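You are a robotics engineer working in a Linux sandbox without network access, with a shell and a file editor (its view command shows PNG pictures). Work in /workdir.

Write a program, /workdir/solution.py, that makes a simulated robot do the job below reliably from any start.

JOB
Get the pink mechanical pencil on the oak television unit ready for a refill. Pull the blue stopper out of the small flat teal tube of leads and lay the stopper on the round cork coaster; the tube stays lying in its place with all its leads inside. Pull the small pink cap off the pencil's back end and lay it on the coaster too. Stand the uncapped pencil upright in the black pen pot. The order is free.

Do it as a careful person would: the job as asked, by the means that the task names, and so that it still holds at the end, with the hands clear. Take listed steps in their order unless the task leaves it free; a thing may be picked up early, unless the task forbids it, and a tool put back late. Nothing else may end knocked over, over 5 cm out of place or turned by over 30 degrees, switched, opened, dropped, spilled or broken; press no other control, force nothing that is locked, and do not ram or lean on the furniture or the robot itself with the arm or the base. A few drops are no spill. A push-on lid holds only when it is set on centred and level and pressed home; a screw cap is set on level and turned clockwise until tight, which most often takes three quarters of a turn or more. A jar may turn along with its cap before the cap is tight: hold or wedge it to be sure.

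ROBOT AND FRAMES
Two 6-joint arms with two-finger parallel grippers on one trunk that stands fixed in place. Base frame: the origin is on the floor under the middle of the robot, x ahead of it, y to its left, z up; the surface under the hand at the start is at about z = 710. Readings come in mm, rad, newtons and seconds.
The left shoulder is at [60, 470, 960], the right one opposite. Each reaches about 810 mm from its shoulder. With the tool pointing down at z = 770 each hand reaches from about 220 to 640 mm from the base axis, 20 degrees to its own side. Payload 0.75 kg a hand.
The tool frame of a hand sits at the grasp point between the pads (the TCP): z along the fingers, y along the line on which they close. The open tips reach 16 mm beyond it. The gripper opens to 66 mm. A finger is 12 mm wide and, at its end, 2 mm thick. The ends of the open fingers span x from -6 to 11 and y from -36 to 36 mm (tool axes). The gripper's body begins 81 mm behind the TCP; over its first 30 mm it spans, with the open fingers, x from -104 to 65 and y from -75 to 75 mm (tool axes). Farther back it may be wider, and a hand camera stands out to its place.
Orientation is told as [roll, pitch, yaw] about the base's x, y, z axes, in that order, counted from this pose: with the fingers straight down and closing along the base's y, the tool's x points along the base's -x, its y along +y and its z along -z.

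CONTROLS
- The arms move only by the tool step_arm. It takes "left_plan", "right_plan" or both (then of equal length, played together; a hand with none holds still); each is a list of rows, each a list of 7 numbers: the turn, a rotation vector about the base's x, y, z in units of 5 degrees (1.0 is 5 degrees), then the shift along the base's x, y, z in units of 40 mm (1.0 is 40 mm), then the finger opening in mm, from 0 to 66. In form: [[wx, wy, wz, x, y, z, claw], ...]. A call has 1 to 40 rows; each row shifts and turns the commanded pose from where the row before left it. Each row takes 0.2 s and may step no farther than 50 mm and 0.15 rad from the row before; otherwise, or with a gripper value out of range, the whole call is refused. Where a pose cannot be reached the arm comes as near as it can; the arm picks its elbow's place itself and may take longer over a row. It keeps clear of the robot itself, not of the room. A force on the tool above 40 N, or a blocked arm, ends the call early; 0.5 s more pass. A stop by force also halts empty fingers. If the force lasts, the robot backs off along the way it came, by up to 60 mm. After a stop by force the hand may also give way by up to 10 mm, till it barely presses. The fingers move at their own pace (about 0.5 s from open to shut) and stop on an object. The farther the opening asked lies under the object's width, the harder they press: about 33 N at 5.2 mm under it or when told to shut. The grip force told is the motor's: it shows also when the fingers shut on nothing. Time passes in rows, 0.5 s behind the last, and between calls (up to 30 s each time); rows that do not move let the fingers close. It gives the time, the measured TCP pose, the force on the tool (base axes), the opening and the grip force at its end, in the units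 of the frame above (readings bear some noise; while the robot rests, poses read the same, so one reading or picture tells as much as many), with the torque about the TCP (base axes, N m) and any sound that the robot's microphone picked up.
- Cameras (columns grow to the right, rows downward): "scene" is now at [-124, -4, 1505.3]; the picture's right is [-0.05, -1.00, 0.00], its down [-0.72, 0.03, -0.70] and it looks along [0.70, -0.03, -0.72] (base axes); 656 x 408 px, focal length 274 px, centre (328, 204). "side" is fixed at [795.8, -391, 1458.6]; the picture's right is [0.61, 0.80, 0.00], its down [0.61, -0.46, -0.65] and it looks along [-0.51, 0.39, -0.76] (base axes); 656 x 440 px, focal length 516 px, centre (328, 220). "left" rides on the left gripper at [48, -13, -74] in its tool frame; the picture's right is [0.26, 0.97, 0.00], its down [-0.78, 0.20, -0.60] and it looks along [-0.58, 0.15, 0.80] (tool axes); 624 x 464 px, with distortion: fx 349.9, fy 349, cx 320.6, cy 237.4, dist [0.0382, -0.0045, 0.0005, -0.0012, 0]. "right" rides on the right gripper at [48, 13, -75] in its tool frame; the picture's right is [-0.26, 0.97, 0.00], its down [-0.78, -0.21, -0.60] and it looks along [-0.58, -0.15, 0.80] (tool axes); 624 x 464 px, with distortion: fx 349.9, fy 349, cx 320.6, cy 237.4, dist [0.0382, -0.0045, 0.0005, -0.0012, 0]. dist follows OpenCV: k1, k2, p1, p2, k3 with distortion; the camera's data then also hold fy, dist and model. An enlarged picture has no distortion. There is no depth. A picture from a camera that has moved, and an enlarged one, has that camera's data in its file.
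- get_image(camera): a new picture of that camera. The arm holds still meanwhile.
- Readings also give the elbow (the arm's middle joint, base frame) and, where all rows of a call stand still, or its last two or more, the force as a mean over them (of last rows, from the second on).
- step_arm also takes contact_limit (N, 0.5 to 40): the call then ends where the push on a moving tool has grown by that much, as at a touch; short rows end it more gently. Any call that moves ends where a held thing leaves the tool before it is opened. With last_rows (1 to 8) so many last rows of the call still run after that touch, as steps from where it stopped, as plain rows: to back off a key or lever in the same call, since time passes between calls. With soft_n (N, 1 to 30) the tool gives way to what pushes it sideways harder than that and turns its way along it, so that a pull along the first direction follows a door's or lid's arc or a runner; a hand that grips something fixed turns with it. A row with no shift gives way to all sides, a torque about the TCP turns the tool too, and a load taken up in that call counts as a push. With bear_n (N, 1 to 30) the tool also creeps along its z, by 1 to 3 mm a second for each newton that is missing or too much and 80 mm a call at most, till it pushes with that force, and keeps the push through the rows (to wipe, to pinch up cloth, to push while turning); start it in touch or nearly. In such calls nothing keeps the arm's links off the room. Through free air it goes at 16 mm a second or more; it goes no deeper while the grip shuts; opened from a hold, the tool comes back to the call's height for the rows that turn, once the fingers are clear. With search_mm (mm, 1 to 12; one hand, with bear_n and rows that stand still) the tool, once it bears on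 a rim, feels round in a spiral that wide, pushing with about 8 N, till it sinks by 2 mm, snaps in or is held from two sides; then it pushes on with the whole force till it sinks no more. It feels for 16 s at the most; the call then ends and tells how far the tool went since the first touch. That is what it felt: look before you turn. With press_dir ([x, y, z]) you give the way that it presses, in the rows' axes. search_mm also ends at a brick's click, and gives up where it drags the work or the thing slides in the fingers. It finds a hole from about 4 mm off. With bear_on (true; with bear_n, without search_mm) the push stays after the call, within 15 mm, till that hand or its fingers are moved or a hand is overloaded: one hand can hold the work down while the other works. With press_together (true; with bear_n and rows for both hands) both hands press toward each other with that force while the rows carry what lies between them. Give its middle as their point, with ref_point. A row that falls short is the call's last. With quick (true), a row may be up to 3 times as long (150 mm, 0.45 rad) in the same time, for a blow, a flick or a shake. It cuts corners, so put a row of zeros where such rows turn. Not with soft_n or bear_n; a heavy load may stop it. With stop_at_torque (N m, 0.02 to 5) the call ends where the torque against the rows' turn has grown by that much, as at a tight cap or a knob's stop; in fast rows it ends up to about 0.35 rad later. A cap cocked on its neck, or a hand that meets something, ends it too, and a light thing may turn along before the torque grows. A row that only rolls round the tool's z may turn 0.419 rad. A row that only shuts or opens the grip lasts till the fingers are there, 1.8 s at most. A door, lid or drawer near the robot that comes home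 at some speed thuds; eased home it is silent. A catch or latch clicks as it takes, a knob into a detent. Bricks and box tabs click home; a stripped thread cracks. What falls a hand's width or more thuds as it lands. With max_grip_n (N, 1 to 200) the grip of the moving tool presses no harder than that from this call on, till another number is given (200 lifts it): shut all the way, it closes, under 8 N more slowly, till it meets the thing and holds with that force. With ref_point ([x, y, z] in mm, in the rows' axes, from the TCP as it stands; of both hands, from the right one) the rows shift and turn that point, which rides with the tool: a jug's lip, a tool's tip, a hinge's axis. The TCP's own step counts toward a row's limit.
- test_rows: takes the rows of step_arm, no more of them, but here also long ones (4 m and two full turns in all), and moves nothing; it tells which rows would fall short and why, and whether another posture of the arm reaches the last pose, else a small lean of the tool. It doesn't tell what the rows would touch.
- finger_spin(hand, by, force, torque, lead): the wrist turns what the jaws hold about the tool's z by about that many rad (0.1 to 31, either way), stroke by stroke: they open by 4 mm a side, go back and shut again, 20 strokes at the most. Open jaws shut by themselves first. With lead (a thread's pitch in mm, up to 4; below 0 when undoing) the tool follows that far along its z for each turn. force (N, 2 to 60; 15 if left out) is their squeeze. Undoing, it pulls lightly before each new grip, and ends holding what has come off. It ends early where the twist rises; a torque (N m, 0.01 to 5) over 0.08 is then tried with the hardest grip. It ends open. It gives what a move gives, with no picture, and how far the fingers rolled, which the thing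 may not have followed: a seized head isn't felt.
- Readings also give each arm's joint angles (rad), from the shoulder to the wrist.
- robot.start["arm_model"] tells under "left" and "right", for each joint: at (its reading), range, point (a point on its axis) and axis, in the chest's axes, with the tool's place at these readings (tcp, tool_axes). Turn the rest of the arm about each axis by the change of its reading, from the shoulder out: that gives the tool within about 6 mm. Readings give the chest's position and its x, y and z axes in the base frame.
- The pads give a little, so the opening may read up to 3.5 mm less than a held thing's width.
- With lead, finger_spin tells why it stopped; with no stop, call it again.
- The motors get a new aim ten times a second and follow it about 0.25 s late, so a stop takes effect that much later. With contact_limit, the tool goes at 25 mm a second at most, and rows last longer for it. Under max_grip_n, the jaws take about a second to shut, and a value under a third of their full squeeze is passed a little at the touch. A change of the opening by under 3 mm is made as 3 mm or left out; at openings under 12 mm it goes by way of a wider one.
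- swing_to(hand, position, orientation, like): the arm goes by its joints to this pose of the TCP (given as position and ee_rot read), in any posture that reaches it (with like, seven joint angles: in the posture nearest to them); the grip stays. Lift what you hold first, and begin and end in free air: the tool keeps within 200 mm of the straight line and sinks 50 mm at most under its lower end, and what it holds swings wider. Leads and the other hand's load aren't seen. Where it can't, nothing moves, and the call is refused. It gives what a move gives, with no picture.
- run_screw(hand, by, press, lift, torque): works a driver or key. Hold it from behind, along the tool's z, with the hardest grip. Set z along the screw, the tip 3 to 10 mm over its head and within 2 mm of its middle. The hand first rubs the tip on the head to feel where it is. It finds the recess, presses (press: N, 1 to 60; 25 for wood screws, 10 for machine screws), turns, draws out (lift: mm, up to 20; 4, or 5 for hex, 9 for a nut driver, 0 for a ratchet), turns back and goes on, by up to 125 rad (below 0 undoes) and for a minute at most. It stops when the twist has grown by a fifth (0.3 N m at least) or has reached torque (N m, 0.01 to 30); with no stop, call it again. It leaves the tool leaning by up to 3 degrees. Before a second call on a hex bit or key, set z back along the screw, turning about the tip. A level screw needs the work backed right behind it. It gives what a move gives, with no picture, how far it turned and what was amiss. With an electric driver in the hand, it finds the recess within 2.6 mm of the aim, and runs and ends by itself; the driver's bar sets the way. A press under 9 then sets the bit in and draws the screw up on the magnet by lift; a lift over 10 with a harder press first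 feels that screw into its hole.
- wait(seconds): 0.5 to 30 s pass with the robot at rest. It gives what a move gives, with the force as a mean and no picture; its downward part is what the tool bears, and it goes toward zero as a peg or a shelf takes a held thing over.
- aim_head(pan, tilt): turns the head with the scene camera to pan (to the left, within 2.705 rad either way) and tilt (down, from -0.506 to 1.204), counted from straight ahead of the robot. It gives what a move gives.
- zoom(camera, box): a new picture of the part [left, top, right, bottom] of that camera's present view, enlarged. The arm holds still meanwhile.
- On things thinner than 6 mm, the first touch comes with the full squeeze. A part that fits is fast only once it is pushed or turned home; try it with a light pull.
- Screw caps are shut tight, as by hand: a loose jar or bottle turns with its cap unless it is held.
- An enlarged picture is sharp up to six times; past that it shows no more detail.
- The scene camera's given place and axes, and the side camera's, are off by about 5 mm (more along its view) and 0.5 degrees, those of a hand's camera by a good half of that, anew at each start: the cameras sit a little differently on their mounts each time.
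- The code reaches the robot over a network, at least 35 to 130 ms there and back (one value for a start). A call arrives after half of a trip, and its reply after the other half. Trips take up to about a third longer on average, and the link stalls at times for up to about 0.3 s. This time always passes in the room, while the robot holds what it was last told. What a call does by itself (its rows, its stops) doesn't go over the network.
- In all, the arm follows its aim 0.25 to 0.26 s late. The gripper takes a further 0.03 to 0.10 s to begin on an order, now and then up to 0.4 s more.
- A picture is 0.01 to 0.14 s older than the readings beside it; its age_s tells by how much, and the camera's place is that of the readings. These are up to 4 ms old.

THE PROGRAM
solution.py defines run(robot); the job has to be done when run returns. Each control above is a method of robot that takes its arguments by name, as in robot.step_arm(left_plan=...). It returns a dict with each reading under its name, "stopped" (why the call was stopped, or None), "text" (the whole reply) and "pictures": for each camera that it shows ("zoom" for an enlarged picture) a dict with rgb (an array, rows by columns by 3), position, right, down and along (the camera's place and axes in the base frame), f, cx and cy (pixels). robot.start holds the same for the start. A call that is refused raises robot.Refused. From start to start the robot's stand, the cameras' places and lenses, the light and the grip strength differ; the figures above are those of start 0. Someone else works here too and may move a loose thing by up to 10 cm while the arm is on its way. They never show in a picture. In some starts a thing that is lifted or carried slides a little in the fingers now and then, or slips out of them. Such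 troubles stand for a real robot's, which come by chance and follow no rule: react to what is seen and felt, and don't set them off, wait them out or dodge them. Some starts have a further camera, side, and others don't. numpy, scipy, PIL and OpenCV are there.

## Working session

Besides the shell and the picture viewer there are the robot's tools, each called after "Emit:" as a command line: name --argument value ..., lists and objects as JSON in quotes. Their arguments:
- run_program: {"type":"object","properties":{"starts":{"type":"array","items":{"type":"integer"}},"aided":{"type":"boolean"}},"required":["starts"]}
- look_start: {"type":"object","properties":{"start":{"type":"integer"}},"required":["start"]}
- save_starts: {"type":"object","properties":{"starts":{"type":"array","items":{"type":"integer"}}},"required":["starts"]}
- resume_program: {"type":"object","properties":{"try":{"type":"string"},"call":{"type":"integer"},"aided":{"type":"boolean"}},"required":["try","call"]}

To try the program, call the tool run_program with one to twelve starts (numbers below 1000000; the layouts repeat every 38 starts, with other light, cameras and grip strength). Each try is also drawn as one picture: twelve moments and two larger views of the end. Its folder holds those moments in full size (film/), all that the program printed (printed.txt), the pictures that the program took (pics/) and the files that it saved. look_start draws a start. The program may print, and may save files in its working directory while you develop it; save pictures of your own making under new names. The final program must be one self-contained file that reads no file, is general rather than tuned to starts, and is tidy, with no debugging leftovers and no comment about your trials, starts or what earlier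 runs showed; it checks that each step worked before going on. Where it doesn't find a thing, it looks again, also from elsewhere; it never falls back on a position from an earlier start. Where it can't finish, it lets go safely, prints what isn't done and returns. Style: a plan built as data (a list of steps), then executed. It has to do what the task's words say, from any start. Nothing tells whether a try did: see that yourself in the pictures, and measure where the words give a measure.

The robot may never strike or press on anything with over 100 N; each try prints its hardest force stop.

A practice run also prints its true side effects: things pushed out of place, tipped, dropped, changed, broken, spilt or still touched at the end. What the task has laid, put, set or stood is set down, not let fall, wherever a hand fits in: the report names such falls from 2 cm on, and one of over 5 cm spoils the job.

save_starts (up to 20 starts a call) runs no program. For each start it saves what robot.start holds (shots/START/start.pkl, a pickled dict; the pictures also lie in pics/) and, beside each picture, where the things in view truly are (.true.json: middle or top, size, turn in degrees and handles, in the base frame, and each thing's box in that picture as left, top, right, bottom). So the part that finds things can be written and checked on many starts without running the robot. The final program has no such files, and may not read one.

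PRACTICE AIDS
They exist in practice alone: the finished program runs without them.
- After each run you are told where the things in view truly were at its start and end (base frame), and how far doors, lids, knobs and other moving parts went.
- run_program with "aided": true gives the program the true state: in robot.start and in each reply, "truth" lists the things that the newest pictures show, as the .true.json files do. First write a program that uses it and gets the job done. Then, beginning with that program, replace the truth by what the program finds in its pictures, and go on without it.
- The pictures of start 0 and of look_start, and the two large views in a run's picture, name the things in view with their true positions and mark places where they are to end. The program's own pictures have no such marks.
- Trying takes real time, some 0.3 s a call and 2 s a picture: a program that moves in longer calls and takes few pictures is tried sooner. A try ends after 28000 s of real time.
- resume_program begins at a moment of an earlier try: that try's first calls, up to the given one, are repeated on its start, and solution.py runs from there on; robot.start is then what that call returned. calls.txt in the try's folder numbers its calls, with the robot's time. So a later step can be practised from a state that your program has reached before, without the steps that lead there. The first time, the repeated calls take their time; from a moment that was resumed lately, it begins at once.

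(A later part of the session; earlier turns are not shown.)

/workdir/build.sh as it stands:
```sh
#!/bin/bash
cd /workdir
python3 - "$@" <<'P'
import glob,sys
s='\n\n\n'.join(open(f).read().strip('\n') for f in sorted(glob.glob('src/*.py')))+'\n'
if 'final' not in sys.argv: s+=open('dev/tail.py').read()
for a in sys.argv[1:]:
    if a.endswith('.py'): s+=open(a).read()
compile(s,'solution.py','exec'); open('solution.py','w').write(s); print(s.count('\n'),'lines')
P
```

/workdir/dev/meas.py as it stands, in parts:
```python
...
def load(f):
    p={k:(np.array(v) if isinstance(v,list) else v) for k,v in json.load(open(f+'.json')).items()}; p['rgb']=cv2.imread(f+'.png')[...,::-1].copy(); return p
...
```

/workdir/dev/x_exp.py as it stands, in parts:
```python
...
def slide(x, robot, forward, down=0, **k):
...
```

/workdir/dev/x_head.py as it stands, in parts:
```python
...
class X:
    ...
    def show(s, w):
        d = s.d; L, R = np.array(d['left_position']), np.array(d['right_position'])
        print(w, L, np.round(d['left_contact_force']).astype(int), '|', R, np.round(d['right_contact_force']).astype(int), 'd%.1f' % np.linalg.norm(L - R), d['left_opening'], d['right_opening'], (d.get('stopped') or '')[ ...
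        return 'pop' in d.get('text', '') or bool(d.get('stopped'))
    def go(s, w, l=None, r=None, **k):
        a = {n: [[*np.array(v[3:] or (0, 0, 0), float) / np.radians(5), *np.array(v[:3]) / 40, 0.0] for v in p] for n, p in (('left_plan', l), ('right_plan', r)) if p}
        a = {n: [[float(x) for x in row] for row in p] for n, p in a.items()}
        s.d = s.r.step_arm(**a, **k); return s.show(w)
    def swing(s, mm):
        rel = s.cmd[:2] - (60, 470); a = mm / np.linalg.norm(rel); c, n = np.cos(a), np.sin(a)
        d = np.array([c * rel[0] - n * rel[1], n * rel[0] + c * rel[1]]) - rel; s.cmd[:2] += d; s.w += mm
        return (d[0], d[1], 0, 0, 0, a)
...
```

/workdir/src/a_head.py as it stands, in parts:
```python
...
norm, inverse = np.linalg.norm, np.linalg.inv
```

```bash
cd /workdir; ls runs/083_start66 runs/083_start66/film; cat runs/083_start66/printed.txt; ls runs/083_start66/pics | wc -l; head -c 3000 runs/083_start66/calls.txt
```

```text
runs/083_start66:
calls.txt
film
film.png
pics
printed.txt
solution.py

runs/083_start66/film:
00_0s.png
01_40s.png
02_86s.png
03_126s.png
04_187s.png
05_271s.png
06_424s.png
07_582s.png
08_722s.png
09_846s.png
10_1053s.png
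11_1181s.png
Trying to pull the stopper out of the tube: the stopper didn't come off
Trying to pull the stopper out of the tube: the fingers can't be lined up on the lead tube
Trying to pull the stopper out of the tube: the fingers can't be lined up on the lead tube
Trying to pull the stopper out of the tube: the stopper didn't come off
Trying to pull the stopper out of the tube: the fingers can't be lined up on the lead tube
Not done, or not seen to be done: pull the stopper out of the tube; lay the stopper on the coaster
322
1 3.3 s step_arm
2 4.7 s step_arm
3 7.9 s step_arm
4 9.3 s step_arm
5 9.4 s zoom
6 9.5 s zoom
7 9.6 s zoom
8 9.7 s zoom
9 13.3 s step_arm
10 14.9 s step_arm
11 15.7 s step_arm
12 15.8 s get_image
13 19.6 s step_arm
14 21.1 s step_arm
15 24.5 s step_arm
16 25.9 s step_arm
17 26.7 s step_arm
18 26.8 s get_image
19 30.6 s step_arm
20 32.0 s step_arm
21 32.1 s zoom
22 32.2 s zoom
23 32.3 s zoom
24 32.4 s zoom
25 39.9 s step_arm
26 42.9 s step_arm
27 45.9 s step_arm
28 47.3 s step_arm
29 47.5 s zoom
30 48.3 s step_arm
31 50.1 s step_arm
32 51.9 s step_arm
33 52.0 s get_image
34 53.8 s step_arm
35 55.4 s step_arm
36 55.5 s get_image
37 56.7 s step_arm
38 58.4 s step_arm
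39 60.0 s step_arm
40 61.4 s step_arm
41 62.8 s step_arm
42 62.9 s get_image
43 64.8 s step_arm
44 66.4 s step_arm
45 68.0 s step_arm
46 69.9 s step_arm
47 71.7 s step_arm
48 73.5 s step_arm
49 75.3 s step_arm
50 77.1 s step_arm
51 78.9 s step_arm
52 80.7 s step_arm
53 80.8 s zoom
54 82.4 s step_arm
55 83.8 s step_arm
56 86.0 s step_arm
57 88.2 s step_arm
58 90.3 s step_arm
59 93.7 s step_arm
60 97.1 s step_arm
61 98.5 s step_arm
62 98.6 s zoom
63 98.7 s zoom
64 98.8 s zoom
65 98.9 s zoom
66 106.3 s step_arm
67 107.7 s step_arm
68 107.8 s zoom
69 108.9 s step_arm
70 110.7 s step_arm
71 112.5 s step_arm
72 112.6 s get_image
73 114.5 s step_arm
74 116.1 s step_arm
75 116.2 s get_image
76 117.4 s step_arm
77 119.0 s step_arm
78 120.4 s step_arm
79 121.9 s step_arm
80 123.3 s step_arm
81 123.4 s get_image
82 125.7 s step_arm
83 132.0 s step_arm
84 137.6 s step_arm
85 139.0 s step_arm
86 139.1 s zoom
87 139.9 s step_arm
88 141.7 s step_arm
89 143.3 s step_arm
90 144.7 s step_arm
91 144.8 s get_image
92 146.7 s step_arm
93 148.2 s step_arm
94 148.3 s get_image
95 149.5 s step_arm
96 151.1 s step_arm
97 152.7 s step_arm
98 154.1 s step_arm
99 155.5 s step_arm
100 155.6 s get_image
101 157.3 s step_arm
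102 158.7 s step_arm
103 160.1 s step_arm
104 161.5 s step_arm
105 162.9 s step_arm
106 163.0 s get_image
107 165.0 s step_arm
108 165.8 s step_arm
109 166.6 s step_arm
110 167.4 s step_arm
111 168.2 s step_arm
112 169.0 s step_arm
113 169.8 s step_arm
114 170.6 s step_arm
115 171.4 s step_arm
116 172.3 s step_arm
117 173.1 s step_arm
118 173.9 s step_arm
119 175.5 s step_arm
120 177.1 s step_arm
121 179.3 s step_arm
122 181.2 s step_arm
123 186.8 s step_arm
124 192.4 s step_arm
125 193.8 s step_arm
126 196.0 s step_arm
127 198.2 s step_arm
128 200.3 s step_arm
129 203.9 s step_arm
130 205.3 s step_arm
131 205.4 s zoom
132 205.5 s zoom
133 205.6 s zoom
134 205.7 s zoom
135 213.1 s step_arm
136 216.5 s step_arm
137 217.9 s step_arm
138 218.0 s zoom
139 219.1 s step_arm
140 220.8 s step_arm
141 222.5 s step_arm
142 222.6 s get_image
143 224.4 s step_arm
144 226.0 s step_arm
145 226.1 s get_image
146 227.3 s step_arm
147 228.9 s step_arm
148 230.3 s step_arm
149 231.9 s step_arm
150 233.3 s step_arm
151 233.4 s get_image
152 235.8 s step_arm
153 237.4 s step_arm
154 239.2 s step_arm
155 241.2 s step
```

```bash
cd /workdir; cat > dev/x_first.py <<'E'

PLAN = PLAN[:1]
TRIES = 5
E
./build.sh dev/x_first.py; ls runs/083_start61/film; python3 -c "
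from PIL import Image
print(Image.open('runs/083_start61/film.png').size, Image.open('runs/083_start61/film/00_0s.png').size)"
```

```text
1306 lines
00_0s.png
01_23s.png
02_61s.png
03_83s.png
04_128s.png
05_161s.png
06_223s.png
07_278s.png
08_386s.png
09_476s.png
10_618s.png
11_652s.png
(1280, 1000) (640, 400)
```

Emit:
run_program --starts '[66,64]'

```text
start 66: the program ran to its end; ended at 410 s after 262 calls; force stops 0; side effects: lead tube was pushed out of place; picture: runs/084_start66/film.png
truly, at the start (base frame, mm): lead tube middle [465.0, 120.0, 713.0], turned -90.0 degrees; pink pencil button middle [519.0, -129.0, 715.0], slid to -0.0 (shut 0.0, open 3.0); mechanical pencil middle [520.0, -61.0, 716.0], turned 0.0 degrees; pen pot middle [640.0, -150.0, 759.0], turned -90.0 degrees; lead tube cap middle [430.0, 120.0, 713.0], turned -90.0 degrees; fine pencil lead middle [466.0, 118.0, 712.0], turned -90.0 degrees; coaster middle [610.0, 50.0, 713.0], turned -90.0 degrees
truly, at the end (base frame, mm): lead tube middle [442.0, 105.0, 713.0], turned -50.0 degrees; pink pencil button middle [519.0, -129.0, 715.0], slid to -0.0 (shut 0.0, open 3.0); mechanical pencil middle [520.0, -61.0, 716.0], turned 0.0 degrees; pen pot middle [640.0, -150.0, 759.0], turned -90.0 degrees; fine pencil lead middle [437.0, 102.0, 712.0], turned -51.0 degrees; fine pencil lead middle [438.0, 101.0, 712.0], turned -51.0 degrees; fine pencil lead middle [438.0, 101.0, 712.0], turned -51.0 degrees; fine pencil lead middle [438.0, 100.0, 712.0], turned -51.0 degrees; fine pencil lead middle [439.0, 100.0, 712.0], turned -51.0 degrees; fine pencil lead middle [439.0, 100.0, 712.0], turned -51.0 degrees; lead tube cap middle [416.0, 84.0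, 713.0], turned -50.0 degrees
truly, parts that move: pink pencil button slides from 0 (shut) to 3 (open) mm: -0 at the start, -0 to -0 on the way, -0 at the end
Trying to pull the stopper out of the tube: the stopper didn't come off
Trying to pull the stopper out of the tube: the stopper didn't come off
Not done, or not seen to be done: pull the stopper out of the tube

start 64: the program ran to its end; ended at 368 s after 260 calls; force stops 0; side effects: lead tube was pushed out of place; picture: runs/084_start64/film.png
truly, at the start (base frame, mm): lead tube middle [515.0, 120.0, 713.0], turned -90.0 degrees; pink pencil button middle [569.0, -129.0, 715.0], slid to -0.0 (shut 0.0, open 3.0); mechanical pencil middle [570.0, -61.0, 716.0], turned 0.0 degrees; pen pot middle [690.0, -150.0, 759.0], turned -90.0 degrees; lead tube cap middle [480.0, 120.0, 713.0], turned -90.0 degrees; coaster middle [660.0, 50.0, 713.0], turned -90.0 degrees
truly, at the end (base frame, mm): lead tube middle [485.0, 89.0, 713.0], turned -24.0 degrees; pink pencil button middle [569.0, -129.0, 715.0], slid to -0.0 (shut 0.0, open 3.0); mechanical pencil middle [570.0, -61.0, 716.0], turned 0.0 degrees; pen pot middle [690.0, -150.0, 759.0], turned -90.0 degrees; fine pencil lead middle [483.0, 86.0, 712.0], turned -23.0 degrees; fine pencil lead middle [484.0, 86.0, 712.0], turned -23.0 degrees; fine pencil lead middle [485.0, 86.0, 712.0], turned -23.0 degrees; fine pencil lead middle [485.0, 85.0, 712.0], turned -23.0 degrees; fine pencil lead middle [486.0, 86.0, 712.0], turned -23.0 degrees; fine pencil lead middle [486.0, 84.0, 712.0], turned -24.0 degrees; pencil cap middle [569.0, -133.0, 715.0], turned 0.0 degrees; lead tube cap middle [472.0, 58.0, 713.0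], turned -24.0 degrees
truly, parts that move: pink pencil button slides from 0 (shut) to 3 (open) mm: -0 at the start, -0 to -0 on the way, -0 at the end
Trying to pull the stopper out of the tube: the stopper didn't come off
Trying to pull the stopper out of the tube: the stopper didn't come off
Not done, or not seen to be done: pull the stopper out of the tube
```

View /workdir/runs/083_start61/film.png

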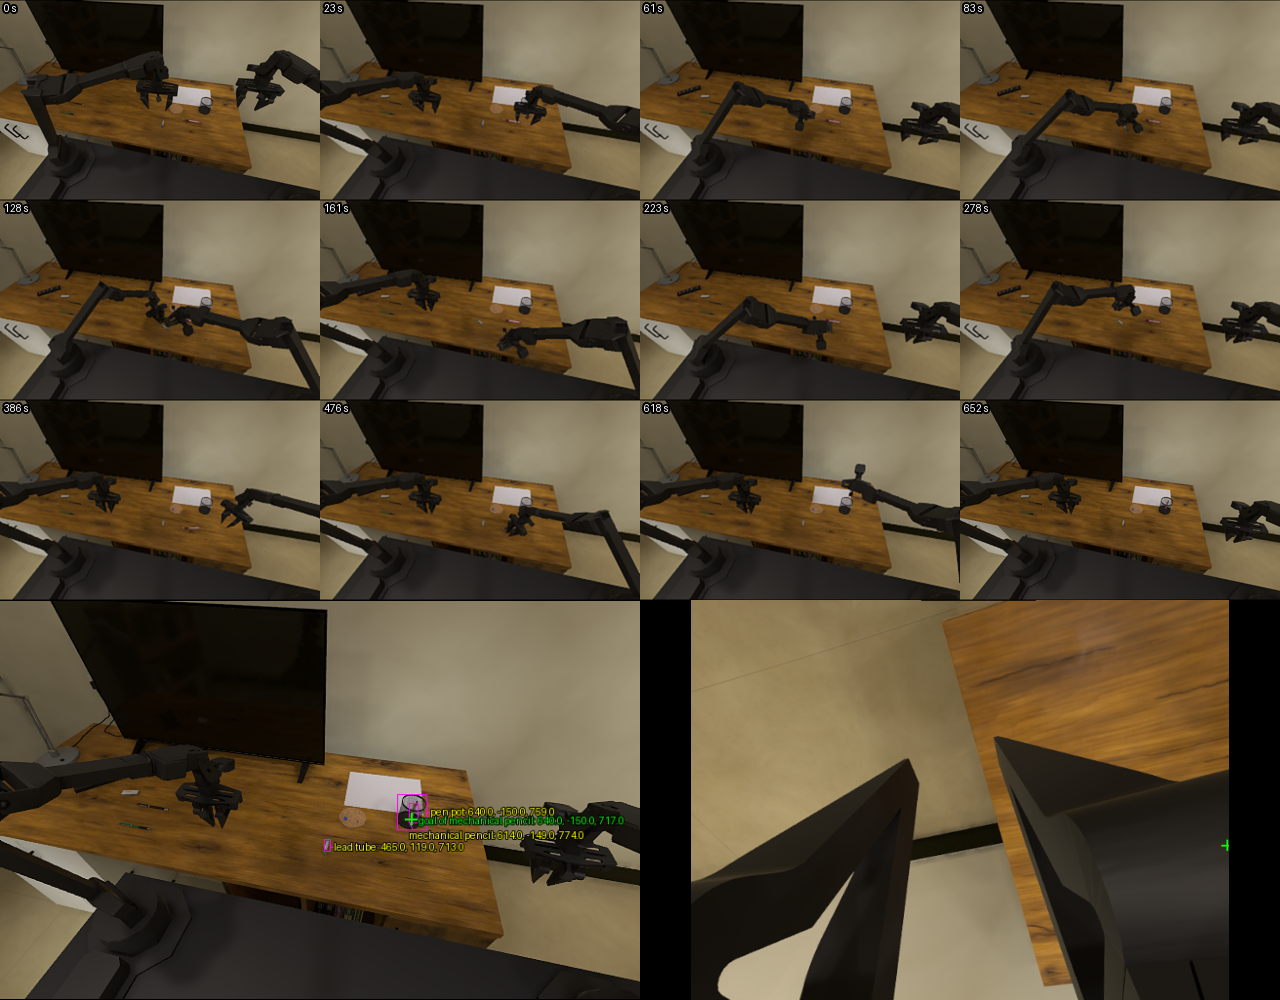

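```bash
cd /workdir; for s in 66 64; do echo == $s; grep -E "TAKE|SET|TUG|PULL|TROUBLE|TEXT|pull|claw .*0\.\] " runs/084_start$s/trace.txt | cut -c1-170; done
```

```text
== 66
#24 TAKE left lead tube (479.1,121.8,710.0,-179.6°) x-12 f180 l21 [-77. 106. 124.  41.  66. 198.]
#37 claw l [30.] -> 29.9 0.2 (490.7,121.3,736.9,0.1°)
#43 claw l [18. 14. 10.  0.  0.] -> 11.0 21.9 (491.0,118.9,713.8,0.6°)
#53 SET left lead tube (459.1,111.8,710.0,-139.6°) [-86. 117.  99.  41. 106. 128.]
#65 TAKE left lead tube (460.7,110.4,710.0,-139.6°) x-24 f0 l21 [ -54.  127.   78.  -40.  126. -115.]
#76 claw l [30.] -> 29.7 0.0 (477.2,125.1,737.2,-139.3°)
#82 claw l [18. 14. 10.  0.  0.] -> 11.2 22.1 (479.2,124.5,714.4,-139.3°)
#82 TAKE right lead tube (459.9,110.0,710.0,-139.2°) x39 f180 l34 [ 105.  128.   86.  -42.   49. -248.]
#94 claw r [30.] -> 29.9 0.0 (430.3,83.9,738.5,41.1°)
#100 claw r [18. 14. 10.  0.  0.] -> 11.0 22.2 (433.5,83.3,716.0,40.4°)
#100 PULL lead tube 0.13 0.97
#101    pull (479.9,122.9,714.0,-139.2°) [ 9 -6  2] o11.2 (433.5,83.3,716.0,40.4°) [-5 -9  3] o11.0 d60.9
#102    pull (480.0,122.8,714.0,-139.2°) [-4 -2  2] o11.2 (433.5,83.4,716.0,40.4°) [-4 -8  4] o11.0 d60.9
#103    pull (480.3,122.9,714.1,-139.1°) [-4 -3  2] o11.2 (433.9,83.4,716.2,40.4°) [-3 -6  3] o11.0 d60.9
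#104    pull (480.6,122.9,714.5,-138.9°) [ 0 -8  2] o11.2 (434.6,83.2,716.3,40.5°) [-2 -6  4] o11.0 d60.7
#105    pull (480.7,123.1,714.5,-138.8°) [  2 -10   3] o11.2 (434.9,83.2,716.4,40.7°) [-2 -5  1] o11.0 d60.7
#106    pull (480.7,123.4,714.3,-138.5°) [  6 -14   2] o11.2 (435.0,83.2,716.5,40.7°) [-2 -4  2] o11.0 d60.8
#107    pull (481.1,123.4,714.5,-138.4°) [  7 -17   2] o11.2 (435.3,83.3,716.7,40.7°) [ 1 -2  1] o11.0 d60.9
#108    pull (481.2,124.4,714.6,-138.0°) [ -1 -15   2] o11.2 (435.7,84.1,717.1,40.7°) [ 1 -2  0] o11.0 d60.8
#109    pull (481.4,124.7,714.4,-137.6°) [ 12 -22   3] o11.2 (436.1,84.0,717.3,40.7°) [ 0 -2  2] o11.0 d60.9
#110    pull (481.6,124.7,714.5,-137.6°) [-20  -7   4] o11.2 (436.5,84.3,717.8,40.7°) [ 2 -2  0] o11.0 d60.6
#111    pull (482.5,125.6,714.7,-137.3°) [-23  -7   6] o11.2 (437.7,84.7,718.7,40.7°) [2 0 1] o11.0 d60.6
#111 TUG [-91.2 -78.   24. ] [-9.6  5.2  4. ]° [  7. -33.  52.   0.   0.   0.]
#112 TEXT stopped in row 1 (right hand): the held thing left the tool; the commanded pose is now the measured one
#112 TROUBLE stopped in row 1 (right hand): the held thing left the tool; the commanded pose is now the measured one
#112    pull (499.4,147.1,713.9,-135.2°) [ 9 -5  1] o11.2 (344.5,2.7,725.1,46.0°) [0 0 0] o0.7 [ 111.   98.  137.  -42.   48. -247.]
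#112 TROUBLE the stopper didn't come off
#127 TAKE left lead tube (481.5,129.4,710.0,-134.4°) x-12 f180 l21 [-81. 120.  93.  40. 110. 126.]
#139 claw l [30.] -> 29.9 0.2 (488.8,138.0,736.3,45.6°)
#145 claw l [18. 14. 10.  0.  0.] -> 11.0 21.2 (489.4,135.9,714.1,45.5°)
#151 SET left lead tube (441.5,119.4,710.0,-134.4°) [-88. 113. 107.  41. 106. 116.]
#163 TAKE left lead tube (442.5,119.3,710.0,-135.0°) x-24 f0 l28 [ -50.  121.   95.  -54.  121. -110.]
#174 claw l [30.] -> 29.9 0.1 (458.3,135.4,738.1,-134.9°)
#180 claw l [18. 14. 10.  0.  0.] -> 11.2 22.3 (459.8,135.2,714.7,-135.0°)
#180 TAKE right lead tube (441.5,118.9,710.0,-134.7°) x39 f180 l34 [ 107.  125.   91.  -39.   45. -256.]
#192 claw r [30.] -> 29.9 0.1 (416.7,91.2,739.2,44.3°)
#198 claw r [18. 14. 10.  0.  0.] -> 11.0 22.0 (417.6,90.3,715.3,45.0°)
#198 PULL lead tube 0.05 0.98
#199    pull (460.8,134.2,714.5,-134.5°) [-9  2  3] o11.2 (417.7,90.3,715.3,44.9°) [2 3 2] o11.0 d61.5
#200    pull (460.9,134.1,714.6,-134.5°) [-10   2   3] o11.2 (417.8,90.4,715.4,44.9°) [2 2 1] o11.0 d61.4
#201    pull (461.4,134.3,714.7,-134.4°) [-5 -4  3] o11.2 (418.4,90.7,715.6,44.9°) [2 3 2] o11.0 d61.2
#202    pull (461.5,134.8,714.9,-134.3°) [-14  -1   4] o11.2 (418.6,91.1,716.0,44.9°) [2 3 0] o11.0 d61.3
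#203    pull (461.4,135.1,714.8,-134.0°) [  5 -12   1] o11.2 (418.7,91.1,716.1,44.9°) [2 3 1] o11.0 d61.3
#204    pull (461.7,135.4,715.0,-133.9°) [-12  -6   3] o11.2 (419.0,91.4,716.3,45.0°) [2 3 0] o11.0 d61.3
#205    pull (462.2,135.7,715.2,-133.6°) [ -2 -13   1] o11.2 (419.6,91.3,717.0,45.0°) [4 3 0] o11.0 d61.5
#206    pull (462.4,136.3,715.4,-133.3°) [ -2 -15   2] o11.2 (419.9,91.8,717.4,45.0°) [3 4 1] o11.0 d61.5
#207    pull (462.4,136.7,715.3,-133.2°) [ -2 -17   2] o11.2 (420.2,92.0,717.5,45.0°) [ 3  5 -2] o11.0 d61.4
#208    pull (463.0,136.9,715.6,-132.9°) [ -9 -16   2] o11.2 (421.3,92.2,718.3,45.0°) [ 5  6 -2] o11.0 d61.2
#209    pull (463.3,137.6,715.9,-132.5°) [ -6 -18   2] o11.2 (421.6,92.7,718.8,45.0°) [ 5  6 -1] o11.0 d61.3
#209 TUG [-85.4 -84.3  24. ] [-9.5  5.   3.4]° [  6. -33.  52.   0.   0.   0.]
#210 TEXT stopped in row 1 (right hand): the held thing left the tool; the commanded pose is now the measured one
#210 TROUBLE stopped in row 1 (right hand): the held thing left the tool; the commanded pose is now the measured one
#210    pull (478.4,157.9,714.7,-130.7°) [-9  4  2] o11.2 (330.9,-1.1,724.0,49.5°) [ -4 -10   2] o0.0 [ 112.   95.  144.  -41.   43. -253.]
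#210 TROUBLE the stopper didn't come off
#225 TAKE left lead tube (463.7,140.4,710.0,-130.2°) x-12 f180 l28 [-86. 118. 101.  53. 113. 106.]
#238 claw l [30.] -> 29.9 0.0 (470.0,148.3,737.3,49.3°)
#244 claw l [18. 14. 10.  0.  0.] -> 11.0 21.8 (470.3,148.7,714.3,49.7°)
#250 SET left lead tube (453.7,110.4,710.0,-140.2°) [-92. 118. 101.  55. 109. 116.]
== 64
#23 TAKE left lead tube (528.2,119.6,710.0,-180.0°) x-12 f180 l21 [-73. 116. 101.  37.  73. 219.]
#36 claw l [30.] -> 30.1 0.0 (537.7,119.1,737.5,0.0°)
#42 claw l [18. 14. 10.  0.  0.] -> 11.0 24.4 (540.1,119.8,713.6,0.2°)
#53 SET left lead tube (432.0,96.0,710.0,-135.0°) [-93. 116. 102.  43. 107. 122.]
#65 TAKE left lead tube (433.6,96.2,710.0,-135.6°) x-12 f0 l21 [ -62.  118.   98.  -40.  110. -117.]
#76 claw l [30.] -> 29.9 0.0 (440.1,103.5,737.7,-135.2°)
#82 claw l [18. 14. 10.  0.  0.] -> 11.0 23.9 (442.4,103.5,714.2,-134.9°)
#89 SET left lead tube (493.6,96.2,710.0,-115.6°) [ -56.  123.   85.  -41.  106. -145.]
#101 TAKE left lead tube (494.4,96.6,710.0,-116.2°) x-24 f0 l28 [ -49.  126.   85.  -55.  109. -131.]
#113 claw l [30.] -> 30.1 0.1 (504.2,116.8,738.1,-116.0°)
#119 claw l [18. 14. 10.  0.  0.] -> 11.2 24.4 (505.7,116.8,714.4,-116.0°)
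#119 TAKE right lead tube (493.7,95.7,710.0,-115.8°) x39 f180 l34 [ 87. 130.  81.  32.  48. 262.]
#131 claw r [30.] -> 30.1 0.0 (477.9,59.2,739.4,63.8°)
#137 claw r [18. 14. 10.  0.  0.] -> 11.0 23.9 (479.9,59.8,714.7,64.1°)
#137 PULL lead tube 0.25 0.98
#138    pull (506.1,116.4,714.1,-115.2°) [-5  3  4] o11.2 (479.8,59.8,714.7,64.1°) [11 12  0] o11.0 d62.4
#139    pull (506.2,116.4,714.1,-115.4°) [-11   2   5] o11.2 (479.8,59.8,714.7,64.1°) [11 11  0] o11.0 d62.5
#140    pull (506.2,116.4,714.1,-115.5°) [-2 -4  4] o11.2 (479.7,59.9,714.7,64.0°) [11 11  0] o11.0 d62.4
#141    pull (506.3,116.3,714.0,-115.6°) [-4 -6  3] o11.2 (479.6,60.2,714.8,63.9°) [ 9 10 -1] o11.0 d62.2
#142    pull (506.6,116.6,714.2,-115.7°) [  2 -10   1] o11.2 (479.4,60.6,715.3,63.9°) [10 11  0] o11.0 d62.3
#143    pull (506.2,116.9,714.2,-115.6°) [-14  -3   4] o11.2 (479.0,61.0,715.3,63.9°) [ 9 10  0] o11.0 d62.2
#144    pull (506.7,117.3,714.8,-115.4°) [  0 -12   2] o11.2 (479.4,61.5,715.4,63.9°) [ 8 11  0] o11.0 d62.1
#145    pull (506.4,117.5,714.4,-115.0°) [  5 -15   2] o11.2 (479.2,61.7,715.5,63.9°) [ 9 11 -1] o11.0 d62.1
#146    pull (506.4,117.8,714.4,-115.0°) [ -6 -12   2] o11.2 (479.2,61.9,715.7,63.9°) [ 8 11  0] o11.0 d62.2
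#147    pull (506.5,118.7,714.7,-114.9°) [-15 -11   3] o11.2 (478.5,62.5,716.2,63.9°) [ 9 11 -1] o11.0 d62.8
#148    pull (506.7,118.8,714.7,-114.6°) [-22  -7   5] o11.2 (478.5,62.6,716.3,63.9°) [ 8 11  0] o11.0 d62.9
#148 TUG [ -52.9 -107.7   24. ] [-8.4  7.6 -3.1]° [ -5. -34.  53.   0.   0.   0.]
#149 TEXT stopped in row 1 (right hand): the held thing left the tool; the commanded pose is now the measured one
#149 TROUBLE stopped in row 1 (right hand): the held thing left the tool; the commanded pose is now the measured one
#149    pull (525.6,144.9,714.1,-112.0°) [-8  4  0] o11.0 (419.0,-49.6,725.4,59.1°) [-7 -6  1] o0.0 [ 81.  97. 137.  34.  45. 261.]
#149 TROUBLE the stopper didn't come off
#163 TAKE left lead tube (513.5,115.8,710.0,-113.6°) x-12 f0 l28 [ -47.  127.   83.  -55.  109. -133.]
#175 claw l [30.] -> 30.1 0.1 (516.1,124.5,735.8,-113.4°)
#181 claw l [18. 14. 10.  0.  0.] -> 11.0 24.2 (517.5,126.2,714.5,-113.3°)
#186 SET left lead tube (493.5,95.8,710.0,-113.6°) [ -52.  124.   89.  -56.  104. -136.]
#197 TAKE left lead tube (492.4,96.0,710.0,-114.1°) x-24 f0 l28 [ -50.  123.   90.  -56.  105. -133.]
#209 claw l [30.] -> 29.9 0.0 (500.5,116.9,739.0,-113.4°)
#215 claw l [18. 14. 10.  0.  0.] -> 11.2 23.7 (502.2,116.6,714.3,-113.5°)
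#215 TAKE right lead tube (491.7,95.2,710.0,-113.4°) x39 f180 l34 [ 86. 129.  83.  38.  48. 252.]
#227 claw r [30.] -> 30.1 0.0 (476.9,58.6,739.6,66.1°)
#233 claw r [18. 14. 10.  0.  0.] -> 11.0 24.1 (477.0,60.2,714.7,66.3°)
#233 PULL lead tube 0.30 0.97
#234    pull (501.8,116.3,714.3,-113.4°) [-6  1  1] o11.0 (477.0,60.2,714.7,66.2°) [-1 -1  1] o11.0 d61.3
#235    pull (501.8,116.4,714.3,-113.4°) [-5 -2  2] o11.0 (477.0,60.3,714.8,66.2°) [-1 -1  0] o11.0 d61.3
#236    pull (501.8,116.9,715.1,-113.2°) [-24   6   4] o11.2 (476.9,60.7,715.0,66.0°) [-2  0  2] o11.0 d61.5
#237    pull (501.7,117.2,715.2,-113.2°) [-12   0   4] o11.0 (476.9,61.0,714.9,66.0°) [-1  0  1] o11.0 d61.5
#238    pull (502.5,116.9,715.0,-113.4°) [-2 -7  1] o11.0 (477.5,60.8,715.6,66.0°) [0 1 0] o11.0 d61.4
#239    pull (502.8,117.1,715.1,-113.3°) [-8 -6  2] o11.2 (477.9,60.9,715.7,66.0°) [4 4 0] o11.0 d61.4
#240    pull (503.3,117.3,715.6,-113.1°) [ -4 -10   2] o11.2 (478.1,61.1,716.0,66.0°) [4 5 1] o11.0 d61.5
#241    pull (503.7,117.5,715.8,-112.9°) [-20  -4   3] o11.2 (478.2,61.6,716.2,66.0°) [4 5 0] o11.0 d61.5
#242    pull (504.3,117.8,716.2,-112.8°) [-11  -9   3] o11.2 (478.6,61.9,716.6,66.0°) [4 6 0] o11.0 d61.5
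#243    pull (504.1,118.6,716.3,-112.7°) [-20  -6   5] o11.2 (478.4,62.6,717.2,66.1°) [ 4  7 -2] o11.0 d61.6
#244    pull (504.2,118.9,716.4,-112.7°) [-18 -10   4] o11.2 (478.4,62.9,717.6,66.1°) [ 5  7 -3] o11.0 d61.6
#244 TUG [ -48.1 -109.9   24. ] [-8.2  7.7 -3.7]° [ -7. -34.  53.   0.   0.   0.]
#245 TEXT stopped in row 1 (left hand): the held thing left the tool; the commanded pose is now the measured one
#245 TROUBLE stopped in row 1 (left hand): the held thing left the tool; the commanded pose is now the measured one
#245    pull (525.8,149.0,714.3,-109.5°) [-6  2  0] o0.0 (425.4,-53.3,728.1,60.6°) [-4 -2  1] o0.0 [ 79.  97. 137.  39.  47. 251.]
#245 TROUBLE the stopper didn't come off
```

```bash
cd /workdir; cat dev/e.sh; cat dev/pulls.py | head -40; python3 dev/pulls.py 2>&1 | tail -60; python3 - <<'E'
import json,glob
f=sorted(glob.glob('shots/*/pics/*scene.true.json'))[0]
for t in json.load(open(f)) if isinstance(json.load(open(f)),list) else json.load(open(f))['things']:
    print({k:v for k,v in t.items() if k in('name','size','centre','handles')})
E
```

```text
#!/bin/bash
cd /workdir; cat dev/x_head.py dev/x_exp.py > solution.py; echo "def EXP(x, robot, z):" >> solution.py; sed 's/^/    /' >> solution.py
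import glob,re,sys,numpy as np
num=lambda s:[float(x) for x in re.findall(r'-?\d+\.?\d*',s)]
for f in sorted(glob.glob('runs/%s/trace.txt'%sys.argv[1])):
    L=open(f).read().split('\n'); out=[]
    for i,l in enumerate(L):
        if ' PULL '+(sys.argv[2] if len(sys.argv)>2 else 'lead') in l:
            loc=num([x for x in L[:i] if ' locate ' in x][-1])[2:6]; c=[x for x in L[:i] if 'claw r' in x][-1]; t=num(c[c.rindex('('):]); o=num(c[c.index('->'):])[0]
            cl=[x for x in L[:i] if 'claw l' in x][-1]; tl=num(cl[cl.rindex('('):])
            a=np.radians(loc[3]); al=(t[0]-loc[0])*np.cos(a)+(t[1]-loc[1])*np.sin(a)
            lean=[x for x in L[:i] if 'TAKE right' in x][-1].split(' [')[0].split()[-1]
            e=[x for x in L[i:] if 'heard: pop' in x or 'TROUBLE' in x][0]; n=4*(int(e.split()[0][1:])-int(l.split()[0][1:]))
            out.append('%s x%.1f z%.1f(l %.1f) o%.1f %s%d'%(lean,al,t[2]-710,tl[2]-710,o,'pop' if 'pop' in e else 'slip' if 'left the' in e else 'NO',n))
    print(f[5:-10],' | '.join(out))
Traceback (most recent call last):
  File "/workdir/dev/pulls.py", line 3, in <module>
    for f in sorted(glob.glob('runs/%s/trace.txt'%sys.argv[1])):
                                                  ~~~~~~~~^^^
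IndexError: list index out of range
{'name': 'lead tube', 'centre': [415.0, 120.0, 713.0], 'size': [12.0, 6.0, 71.0]}
{'name': 'pink pencil button', 'centre': [469.0, -129.0, 715.0], 'handles': [[470.0, -140.0, 715.0]]}
{'name': 'mechanical pencil', 'centre': [470.0, -61.0, 716.0], 'size': [13.0, 11.0, 122.0]}
{'name': 'pen pot', 'centre': [590.0, -150.0, 759.0], 'size': [80.0, 80.0, 98.0]}
{'name': 'lead tube cap', 'centre': [380.0, 120.0, 713.0], 'size': [12.0, 6.0, 11.0]}
{'name': 'fine pencil lead', 'centre': [416.0, 118.0, 712.0], 'size': [1.0, 1.0, 60.0]}
{'name': 'coaster', 'centre': [560.0, 50.0, 713.0], 'size': [100.0, 100.0, 6.0]}
{'name': 'pencil cap', 'centre': [469.0, -133.0, 715.0], 'size': [8.0, 8.0, 14.0]}
```

```bash
cd /workdir; cat dev/x_head.py | head -30; cat dev/x_exp.py; python3 - <<'E'
import glob,re
out={}
for f in sorted(glob.glob('runs/0[3-8]*/trace.txt')):
    L=open(f).read().split('\n')
    s=int(f.split('start')[1].split('/')[0])
    for i,l in enumerate(L):
        if ' PULL lead' in l:
            c=[x for x in L[:i] if 'claw r' in x]
            if not c: continue
            g=float(c[-1].split('->')[1].split()[1]); o=float(c[-1].split('->')[1].split()[0])
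            e=[x for x in L[i:] if 'heard: pop' in x or 'TROUBLE' in x]
            if not e: continue
            e=e[0]; n=4*(int(e.split()[0][1:])-int(l.split()[0][1:]))
            out.setdefault(s,[g,o]).append(('p' if 'pop' in e else 'x')+str(n))
for s,v in sorted(out.items(), key=lambda kv:kv[1][0]): print(s,v[0],v[1],' '.join(v[2:8]))
E
```

```text
import numpy as np
np.set_printoptions(precision=1, suppress=True)
class X:
    def __init__(s, robot): s.r = robot; s.d = robot.start; s.cmd = np.array(s.d['left_position'], float); s.w = 0
    def show(s, w):
        d = s.d; L, R = np.array(d['left_position']), np.array(d['right_position'])
        print(w, L, np.round(d['left_contact_force']).astype(int), '|', R, np.round(d['right_contact_force']).astype(int), 'd%.1f' % np.linalg.norm(L - R), d['left_opening'], d['right_opening'], (d.get('stopped') or '')[:70], 'POP' if 'pop' in d.get('text', '') else '')
        return 'pop' in d.get('text', '') or bool(d.get('stopped'))
    def go(s, w, l=None, r=None, **k):
        a = {n: [[*np.array(v[3:] or (0, 0, 0), float) / np.radians(5), *np.array(v[:3]) / 40, 0.0] for v in p] for n, p in (('left_plan', l), ('right_plan', r)) if p}
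        a = {n: [[float(x) for x in row] for row in p] for n, p in a.items()}
        s.d = s.r.step_arm(**a, **k); return s.show(w)
    def swing(s, mm):
        rel = s.cmd[:2] - (60, 470); a = mm / np.linalg.norm(rel); c, n = np.cos(a), np.sin(a)
        d = np.array([c * rel[0] - n * rel[1], n * rel[0] + c * rel[1]]) - rel; s.cmd[:2] += d; s.w += mm
        return (d[0], d[1], 0, 0, 0, a)
from scipy.spatial.transform import Rotation
def toolz(d, side): return (Rotation.from_euler('xyz', d[side + '_ee_rot']).as_matrix() * (-1, 1, -1))[:, 2]
def yaws(d): return np.degrees([d['left_ee_rot'][2], d['right_ee_rot'][2] + np.pi])
def ramp_up(x, first=16, step=2, last=78, each=None, **k):
    x.go('w%d' % first, l=[x.swing(8) for i in range(first // 8)], **k)
    show, X.show = X.show, lambda s, w: 'pop' in s.d.get('text', '') or bool(s.d.get('stopped'))
    while x.w < last:
        prev = x.d
        if x.go('', l=[x.swing(step)]) or (each and each(x)): break
    X.show = show; now, x.d = x.d, prev; x.show('before'); print(yaws(x.d), x.d['left_grasp_force'], x.d['right_grasp_force']); x.d = now; x.show('w%d' % x.w)
def run(robot):
    x = X(robot); z = toolz(x.d, 'right'); x.show('start'); print(yaws(x.d))
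    EXP(x, robot, z)
import cv2
IMS = []
def pic(robot):
    IMS.append(robot.zoom(camera='right', box=[258, 115, 412, 225])['pictures']['zoom']['rgb'])
    im = np.hstack(IMS); cv2.imwrite('z.png', cv2.resize((255 * (im[..., ::-1] / 255.) ** 0.6).astype(np.uint8), None, fx=.6, fy=.6))
def regrip(x, robot, forward, **k):
    def row(v, c, n=1): x.d = robot.step_arm(right_plan=[[0, 0, 0, *[float(a) / 40 for a in v], c]] * n)
    row((0, 0, 0), 18, 3); p0 = np.array(x.d['right_position']); u = np.array([.77, .64, 0])
    for i in range(10):
        if (np.array(x.d['right_position']) - p0) @ u * np.sign(forward) > abs(forward) - .4: break
        row(u * np.sign(forward) * .6, 18, 2)
    for i in range(3): row((0, 0, -1.5), 18, 2)
    row((0, 0, 3), 18, 2)
    x.d = robot.step_arm(right_plan=[[0, 0, 0, 0, 0, 0, 0]] * 6, **k)
    print('moved', np.array(x.d['right_position']) - p0, x.d['right_grasp_force']); x.show('shut')
def joints(x, side, shoulder=0.0, elbow=0.0):
    p = np.array(x.d[side + '_position']); s = np.array([60, 470 if side == 'left' else -470, 960.]); e = np.array(x.d[side + '_elbow'])
    u = (e - s)[:2] / np.linalg.norm((e - s)[:2]); ax = np.array([-u[1], u[0], 0])
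    return (*(np.cross(ax * shoulder, p - s) + np.cross(ax * elbow, p - e)), *(ax * (shoulder + elbow)))
def slide(x, robot, forward, down=0, **k):
    def row(v, c, n=1): x.d = robot.step_arm(right_plan=[[0, 0, 0, *[float(a) / 40 for a in v], c]] * n)
    row((0, 0, 0), 20, 3); p0 = np.array(x.d['right_position']); u = np.array(x.d['left_position']) - p0; u[2] = 0; u /= np.linalg.norm(u)
    goal = p0 + forward * u - (0, 0, down)
    for i in range(25):
        e = goal - x.d['right_position']
        if np.linalg.norm(e) < .7: break
        row(e * min(.35, 2 / np.linalg.norm(e)), 20, 2)
    x.d = robot.step_arm(right_plan=[[0, 0, 0, 0, 0, 0, 0]] * 6, **k)
    m = np.array(x.d['right_position']) - p0
    print(i, 'moved %.1f %.1f %.1f' % (m @ u, np.cross(u, m)[2], m[2]), x.d['right_grasp_force']); x.show('shut')
def to_slip(x, first=16, step=2):
    x.go('w%d' % first, l=[x.swing(first / 2) for i in range(2)])
    dist = lambda: np.linalg.norm(np.array(x.d['right_position']) - x.d['left_position']); d0 = dist()
    show, X.show = X.show, lambda s, w: 'pop' in s.d.get('text', '') or bool(s.d.get('stopped'))
    while x.w < 60:
        prev = x.d
        if x.go('', l=[x.swing(step)]) or dist() > d0 + 3: break
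    X.show = show; now, x.d = x.d, prev; x.show('before'); x.d = now; x.show('w%d' % x.w)
def seat(x, robot, press=45, ease=20, **k):
    def row(v, c, n=1): x.d = robot.step_arm(right_plan=[[*[float(a) / np.radians(5) for a in v[3:]], *[float(a) / 40 for a in v[:3]], c]] + [[0, 0, 0, 0, 0, 0, c]] * n)
    row((0,) * 6, 20, 2); p0 = np.array(x.d['right_position']); u = np.array(x.d['left_position']) - p0; u[2] = 0; u /= np.linalg.norm(u)
    for p in (press * .6, press * .2, press * .2, -ease):
        row(joints(x, 'right', p / 1000), 20, 1); m = np.array(x.d['right_position']) - p0
        print('moved %.1f %.1f %.1f' % (m @ u, np.cross(u, m)[2], m[2]), end=' | ')
    x.d = robot.step_arm(right_plan=[[0, 0, 0, 0, 0, 0, 0]] * 6, **k)
    print(x.d['right_grasp_force']); x.show('shut')
def seat(x, robot, side='right', press=45, ease=20, **k):
    def row(v, c, n=1): x.d = robot.step_arm(**{side + '_plan': [[*[float(a) / np.radians(5) for a in v[3:]], *[float(a) / 40 for a in v[:3]], c]] + [[0, 0, 0, 0, 0, 0, c]] * n})
    row((0,) * 6, 20, 2); p0 = np.array(x.d[side + '_position'])
    for p in (press * .6, press * .4, -ease):
        v = joints(x, side, p / 1000); row(v, 20, 1); print(np.array(x.d[side + '_position']) - p0, end=' ')
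        if side == 'left': x.cmd += v[:3]
    x.d = robot.step_arm(**{side + '_plan': [[0, 0, 0, 0, 0, 0, 0]] * 6}, **k)
    print(x.d[side + '_grasp_force']); x.show('shut')
def lrow(x, robot, v, c, n=1):
    x.cmd += v[:3]; v = (*v, 0, 0, 0)[:6]
    x.d = robot.step_arm(left_plan=[[*[float(a) / np.radians(5) for a in v[3:]], *[float(a) / 40 for a in v[:3]], c]] + [[0, 0, 0, 0, 0, 0, c]] * n)
def deep(x, robot, h=9, back=7.5, both=True):
    x.d = robot.step_arm(right_plan=[[0, 0, 0, 0, 0, 0, 24]] * 3)
    p0 = np.array(x.d['left_position']); c0 = x.cmd.copy(); s = 0
    for i in range(20):
        if x.d['left_position'][2] > p0[2] + h: break
        a = -.008 if i < 3 else -.004; s += a; lrow(x, robot, joints(x, 'left', a), 0)
    v = np.array(x.d['left_position']) - p0; print(v, s)
    lat = np.array([.707, -.707, 0]); c = -(v @ lat) * lat * 2.2; lrow(x, robot, c, 0)
    x.go('in', l=[x.swing(-back), (0, 0, 0)]); x.w = 0
    x.d = robot.step_arm(right_plan=[[0, 0, 0, 0, 0, 0, 0]] * 6); x.show('shut')
    if not both: return
    lrow(x, robot, (0, 0, 0), 44, 3); g = np.array(x.d['left_position']); n = 0
    while x.d['left_position'][2] > p0[2] - 1 and n < 25:
        n += 1; lrow(x, robot, joints(x, 'left', .006), 44); e = (g - x.d['left_position']) @ lat
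        if abs(e) > 1: lrow(x, robot, joints(x, 'left', 0, -.003 * np.sign(e)), 44)
    lrow(x, robot, joints(x, 'left', -.015), 44)
    x.show('down'); lrow(x, robot, (0, 0, 0), 20, 1); lrow(x, robot, (0, 0, 0), 0, 5); x.show('shut')
def rrow(x, robot, v, c, n=1):
    v = (*v, 0, 0, 0)[:6]
    x.d = robot.step_arm(right_plan=[[*[float(a) / np.radians(5) for a in v[3:]], *[float(a) / 40 for a in v[:3]], c]] + [[0, 0, 0, 0, 0, 0, c]] * n)
def lift_right(x, robot, h):
    p0 = np.array(x.d['right_position']); goal = p0 + (0, 0, h)
    rrow(x, robot, joints(x, 'right', -.02), 0, 0)
    for i in range(25):
        e = goal - x.d['right_position']
        if np.linalg.norm(e) < 1.5: break
        rrow(x, robot, e * min(.6, 6 / np.linalg.norm(e)), 0, 1)
    print(i, np.array(x.d['right_position']) - p0)
def slip_test(x, robot, n, top=60):
    dist = lambda: np.linalg.norm(np.array(x.d['right_position']) - x.d['left_position'])
    x.d = robot.step_arm(left_plan=[[0] * 7] * 8, max_grip_n=n); g, o, w0 = x.d['left_grasp_force'], x.d['left_opening'], x.w
    x.show('shut'); lrow(x, robot, x.swing(8), 0, 0); d0 = dist(); log = []
    while x.w - w0 < top and not x.d['stopped'] and 'pop' not in x.d['text']:
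        g1 = x.d['left_grasp_force']; lrow(x, robot, x.swing(2), 0, 0); log.append(dist() - d0)
        if log[-1] > 3: break
    print(n, g, g1, o, 'slip at', x.w - w0, np.array(log[-5:])); x.show('end')
66 22.2 11.0 x48 x48
64 23.9 11.0 x48 x48
52 25.8 11.1 x52
55 30.0 10.9 x72 x84 x80 x48
60 30.3 11.2 p76 p92 p48
57 32.7 10.8 x64 x68 x72 x72 p48
50 32.7 10.9 p44
58 33.0 10.8 x60 x92 x100 x88 x48 x48
42 33.3 10.9 p64 p48
```

```bash
cd /workdir; cat >> dev/x_exp.py <<'E'
def tug(x, share=1.0, left=None):
    u = np.array(x.d['right_position']) - x.d['left_position']; u[2] = 0; u /= np.linalg.norm(u); ax = np.cross(u, (0, 0, 1))
    v = np.array([*(120 * u + (0, 0, 24)), *(-0.19 * ax * -1)]) * share
    x.go('tug', r=[tuple(v)], l=left, quick=True); print(x.d['text'][-200:] if 'pop' in x.d['text'] else '')
E
python3 -c "
import numpy as np
u=np.array([-91,-78,0])/120; print(np.degrees(0.19*np.cross(u,(0,0,1))))"
dev/e.sh <<'E'
slide(x, robot, 22, max_grip_n=16)
tug(x)
E
```

```text
[-7.07602877  8.2553669   0.        ]
```

Emit:
resume_program --try "084_start66" --call 100

```text
start 66: the program ran to its end; ended at 168 s after 10 calls; force stops 0; side effects: lead tube was pushed out of place; lead tube/cap is still touched; picture: runs/085_start66/film.png
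truly, at the start (base frame, mm): lead tube middle [465.0, 120.0, 713.0], turned -90.0 degrees; pink pencil button middle [519.0, -129.0, 715.0], slid to -0.0 (shut 0.0, open 3.0); mechanical pencil middle [520.0, -61.0, 716.0], turned 0.0 degrees; pen pot middle [640.0, -150.0, 759.0], turned -90.0 degrees; lead tube cap middle [430.0, 120.0, 713.0], turned -90.0 degrees; fine pencil lead middle [466.0, 118.0, 712.0], turned -90.0 degrees; coaster middle [610.0, 50.0, 713.0], turned -90.0 degrees
truly, at the end (base frame, mm): lead tube middle [381.0, 22.0, 715.0], turned -50.0 degrees; pink pencil button middle [519.0, -129.0, 715.0], slid to -0.0 (shut 0.0, open 3.0); mechanical pencil middle [520.0, -61.0, 716.0], turned 0.0 degrees; pen pot middle [640.0, -150.0, 759.0], turned -90.0 degrees; lead tube cap middle [355.0, 0.0, 716.0], turned -50.0 degrees; fine pencil lead middle [378.0, 16.0, 714.0], turned -50.0 degrees; fine pencil lead middle [382.0, 24.0, 714.0], turned -51.0 degrees; fine pencil lead middle [383.0, 24.0, 714.0], turned -51.0 degrees; fine pencil lead middle [382.0, 24.0, 714.0], turned -51.0 degrees; fine pencil lead middle [382.0, 25.0, 714.0], turned -50.0 degrees; fine pencil lead middle [381.0, 25.0, 714.0], turned -51.0 degrees; coaster middle [610.0, 50.0, 713.0], turned -90.0 degrees; book middle [442.0, 120.0, 487.0], turned -90.0 degrees; book middle [442.0, 84.0, 487.0], turned -90.0 degrees; book middle [442.0, 48.0, 487.0], turned -90.0 degrees; book middle [442.0, 12.0, 487.0], turned -90.0 degrees
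truly, parts that move: pink pencil button slides from 0 (shut) to 3 (open) mm: -0 at the start, -0 to -0 on the way, -0 at the end; wood door turns from 0 (shut) to 100 (open) degrees: 0 at the start, 0 to 0 on the way, 0 at the end
start [478.1 130.6 728.7] [-2  2  3] | [417.   71.3 723.4] [ -5 -10   4] d85.3 11.2 11.0  
[45.2 40.5]
7 moved 22.1 -0.9 -0.7 14.2
shut [478.2 130.7 728.7] [0 2 4] | [433.7  86.1 722.8] [-14 -25   8] d63.3 11.2 11.2  
tug [477.  129.9 728.5] [-15   7   3] | [350.8  -9.2 729.6] [-2 -5  2] d187.8 0.7 11.2 stopped in row 1 (left hand): the held thing left the tool; the comman
```

```bash
cd /workdir; dev/e.sh <<'E'
slide(x, robot, 22, max_grip_n=16)
x.go('w16', l=[x.swing(8), x.swing(8)])
log = []
while x.w < 110:
    x.d = robot.step_arm(left_plan=[[*[float(a) / np.radians(5) for a in v[3:]], *[float(a) / 40 for a in v[:3]], 0] for v in [x.swing(3)]])
    d = np.linalg.norm(np.array(x.d['right_position']) - x.d['left_position'])
    log.append('%d:%.1f(%.1f,%.1f)' % (x.w, d, x.d['left_opening'], x.d['right_opening']))
    if x.d['stopped'] or 'pop' in x.d['text']: break
print(' '.join(log)); x.show('end')
E
```

```text
(no output)
```

Emit:
resume_program --try "084_start66" --call 100

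```text
start 66: the program ran to its end; ended at 181 s after 25 calls; force stops 0; side effects: lead tube was pushed out of place; lead tube is still touched; picture: runs/086_start66/film.png
truly, at the start (base frame, mm): lead tube middle [465.0, 120.0, 713.0], turned -90.0 degrees; pink pencil button middle [519.0, -129.0, 715.0], slid to -0.0 (shut 0.0, open 3.0); mechanical pencil middle [520.0, -61.0, 716.0], turned 0.0 degrees; pen pot middle [640.0, -150.0, 759.0], turned -90.0 degrees; lead tube cap middle [430.0, 120.0, 713.0], turned -90.0 degrees; fine pencil lead middle [466.0, 118.0, 712.0], turned -90.0 degrees; coaster middle [610.0, 50.0, 713.0], turned -90.0 degrees
truly, at the end (base frame, mm): lead tube middle [479.0, 138.0, 713.0], turned -43.0 degrees; pink pencil button middle [519.0, -129.0, 715.0], slid to -0.0 (shut 0.0, open 3.0); mechanical pencil middle [520.0, -61.0, 716.0], turned 0.0 degrees; pen pot middle [640.0, -150.0, 759.0], turned -90.0 degrees; lead tube cap middle [455.0, 113.0, 714.0], turned -43.0 degrees; fine pencil lead middle [479.0, 135.0, 712.0], turned -43.0 degrees; fine pencil lead middle [477.0, 137.0, 712.0], turned -43.0 degrees; fine pencil lead middle [477.0, 135.0, 713.0], turned -44.0 degrees; fine pencil lead middle [477.0, 133.0, 713.0], turned -43.0 degrees; fine pencil lead middle [475.0, 134.0, 713.0], turned -44.0 degrees; fine pencil lead middle [476.0, 133.0, 713.0], turned -44.0 degrees; coaster middle [610.0, 50.0, 713.0], turned -90.0 degrees; book middle [442.0, 84.0, 487.0], turned -90.0 degrees; book middle [442.0, 120.0, 487.0], turned -90.0 degrees; book middle [442.0, 48.0, 487.0], turned -90.0 degrees; book middle [442.0, 12.0, 487.0], turned -90.0 degrees
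truly, parts that move: pink pencil button slides from 0 (shut) to 3 (open) mm: -0 at the start, -0 to -0 on the way, -0 at the end
start [478.1 130.6 728.7] [-2  2  3] | [417.   71.3 723.4] [ -5 -10   4] d85.3 11.2 11.0  
[45.2 40.5]
7 moved 22.1 -0.9 -0.7 14.2
shut [478.2 130.7 728.7] [0 2 4] | [433.7  86.1 722.8] [-14 -25   8] d63.3 11.2 11.2  
w16 [479.3 130.9 729.1] [  2 -10   3] | [434.9  86.1 723.8] [ -9 -17   6] d63.3 11.2 11.2  
19:63.4(11.2,11.2) 22:63.6(11.2,11.2) 25:63.3(11.2,11.2) 28:63.4(11.2,11.2) 31:63.5(11.2,11.2) 34:63.6(11.2,11.2) 37:63.8(11.2,11.2) 40:63.8(11.2,11.2) 43:63.8(11.2,11.2) 46:76.8(11.2,11.4) 49:76.8(11.2,11.4) 52:81.8(11.2,11.9) 55:85.3(11.2,11.4) 58:85.3(11.2,11.4) 61:108.4(11.2,0.0)
end [506.3 168.6 728.3] [ 9 -4  1] | [434.8  87.3 723.2] [-2 -4  0] d108.4 11.2 0.0 stopped in row 1 (right hand): the held thing left the tool; the comma
```

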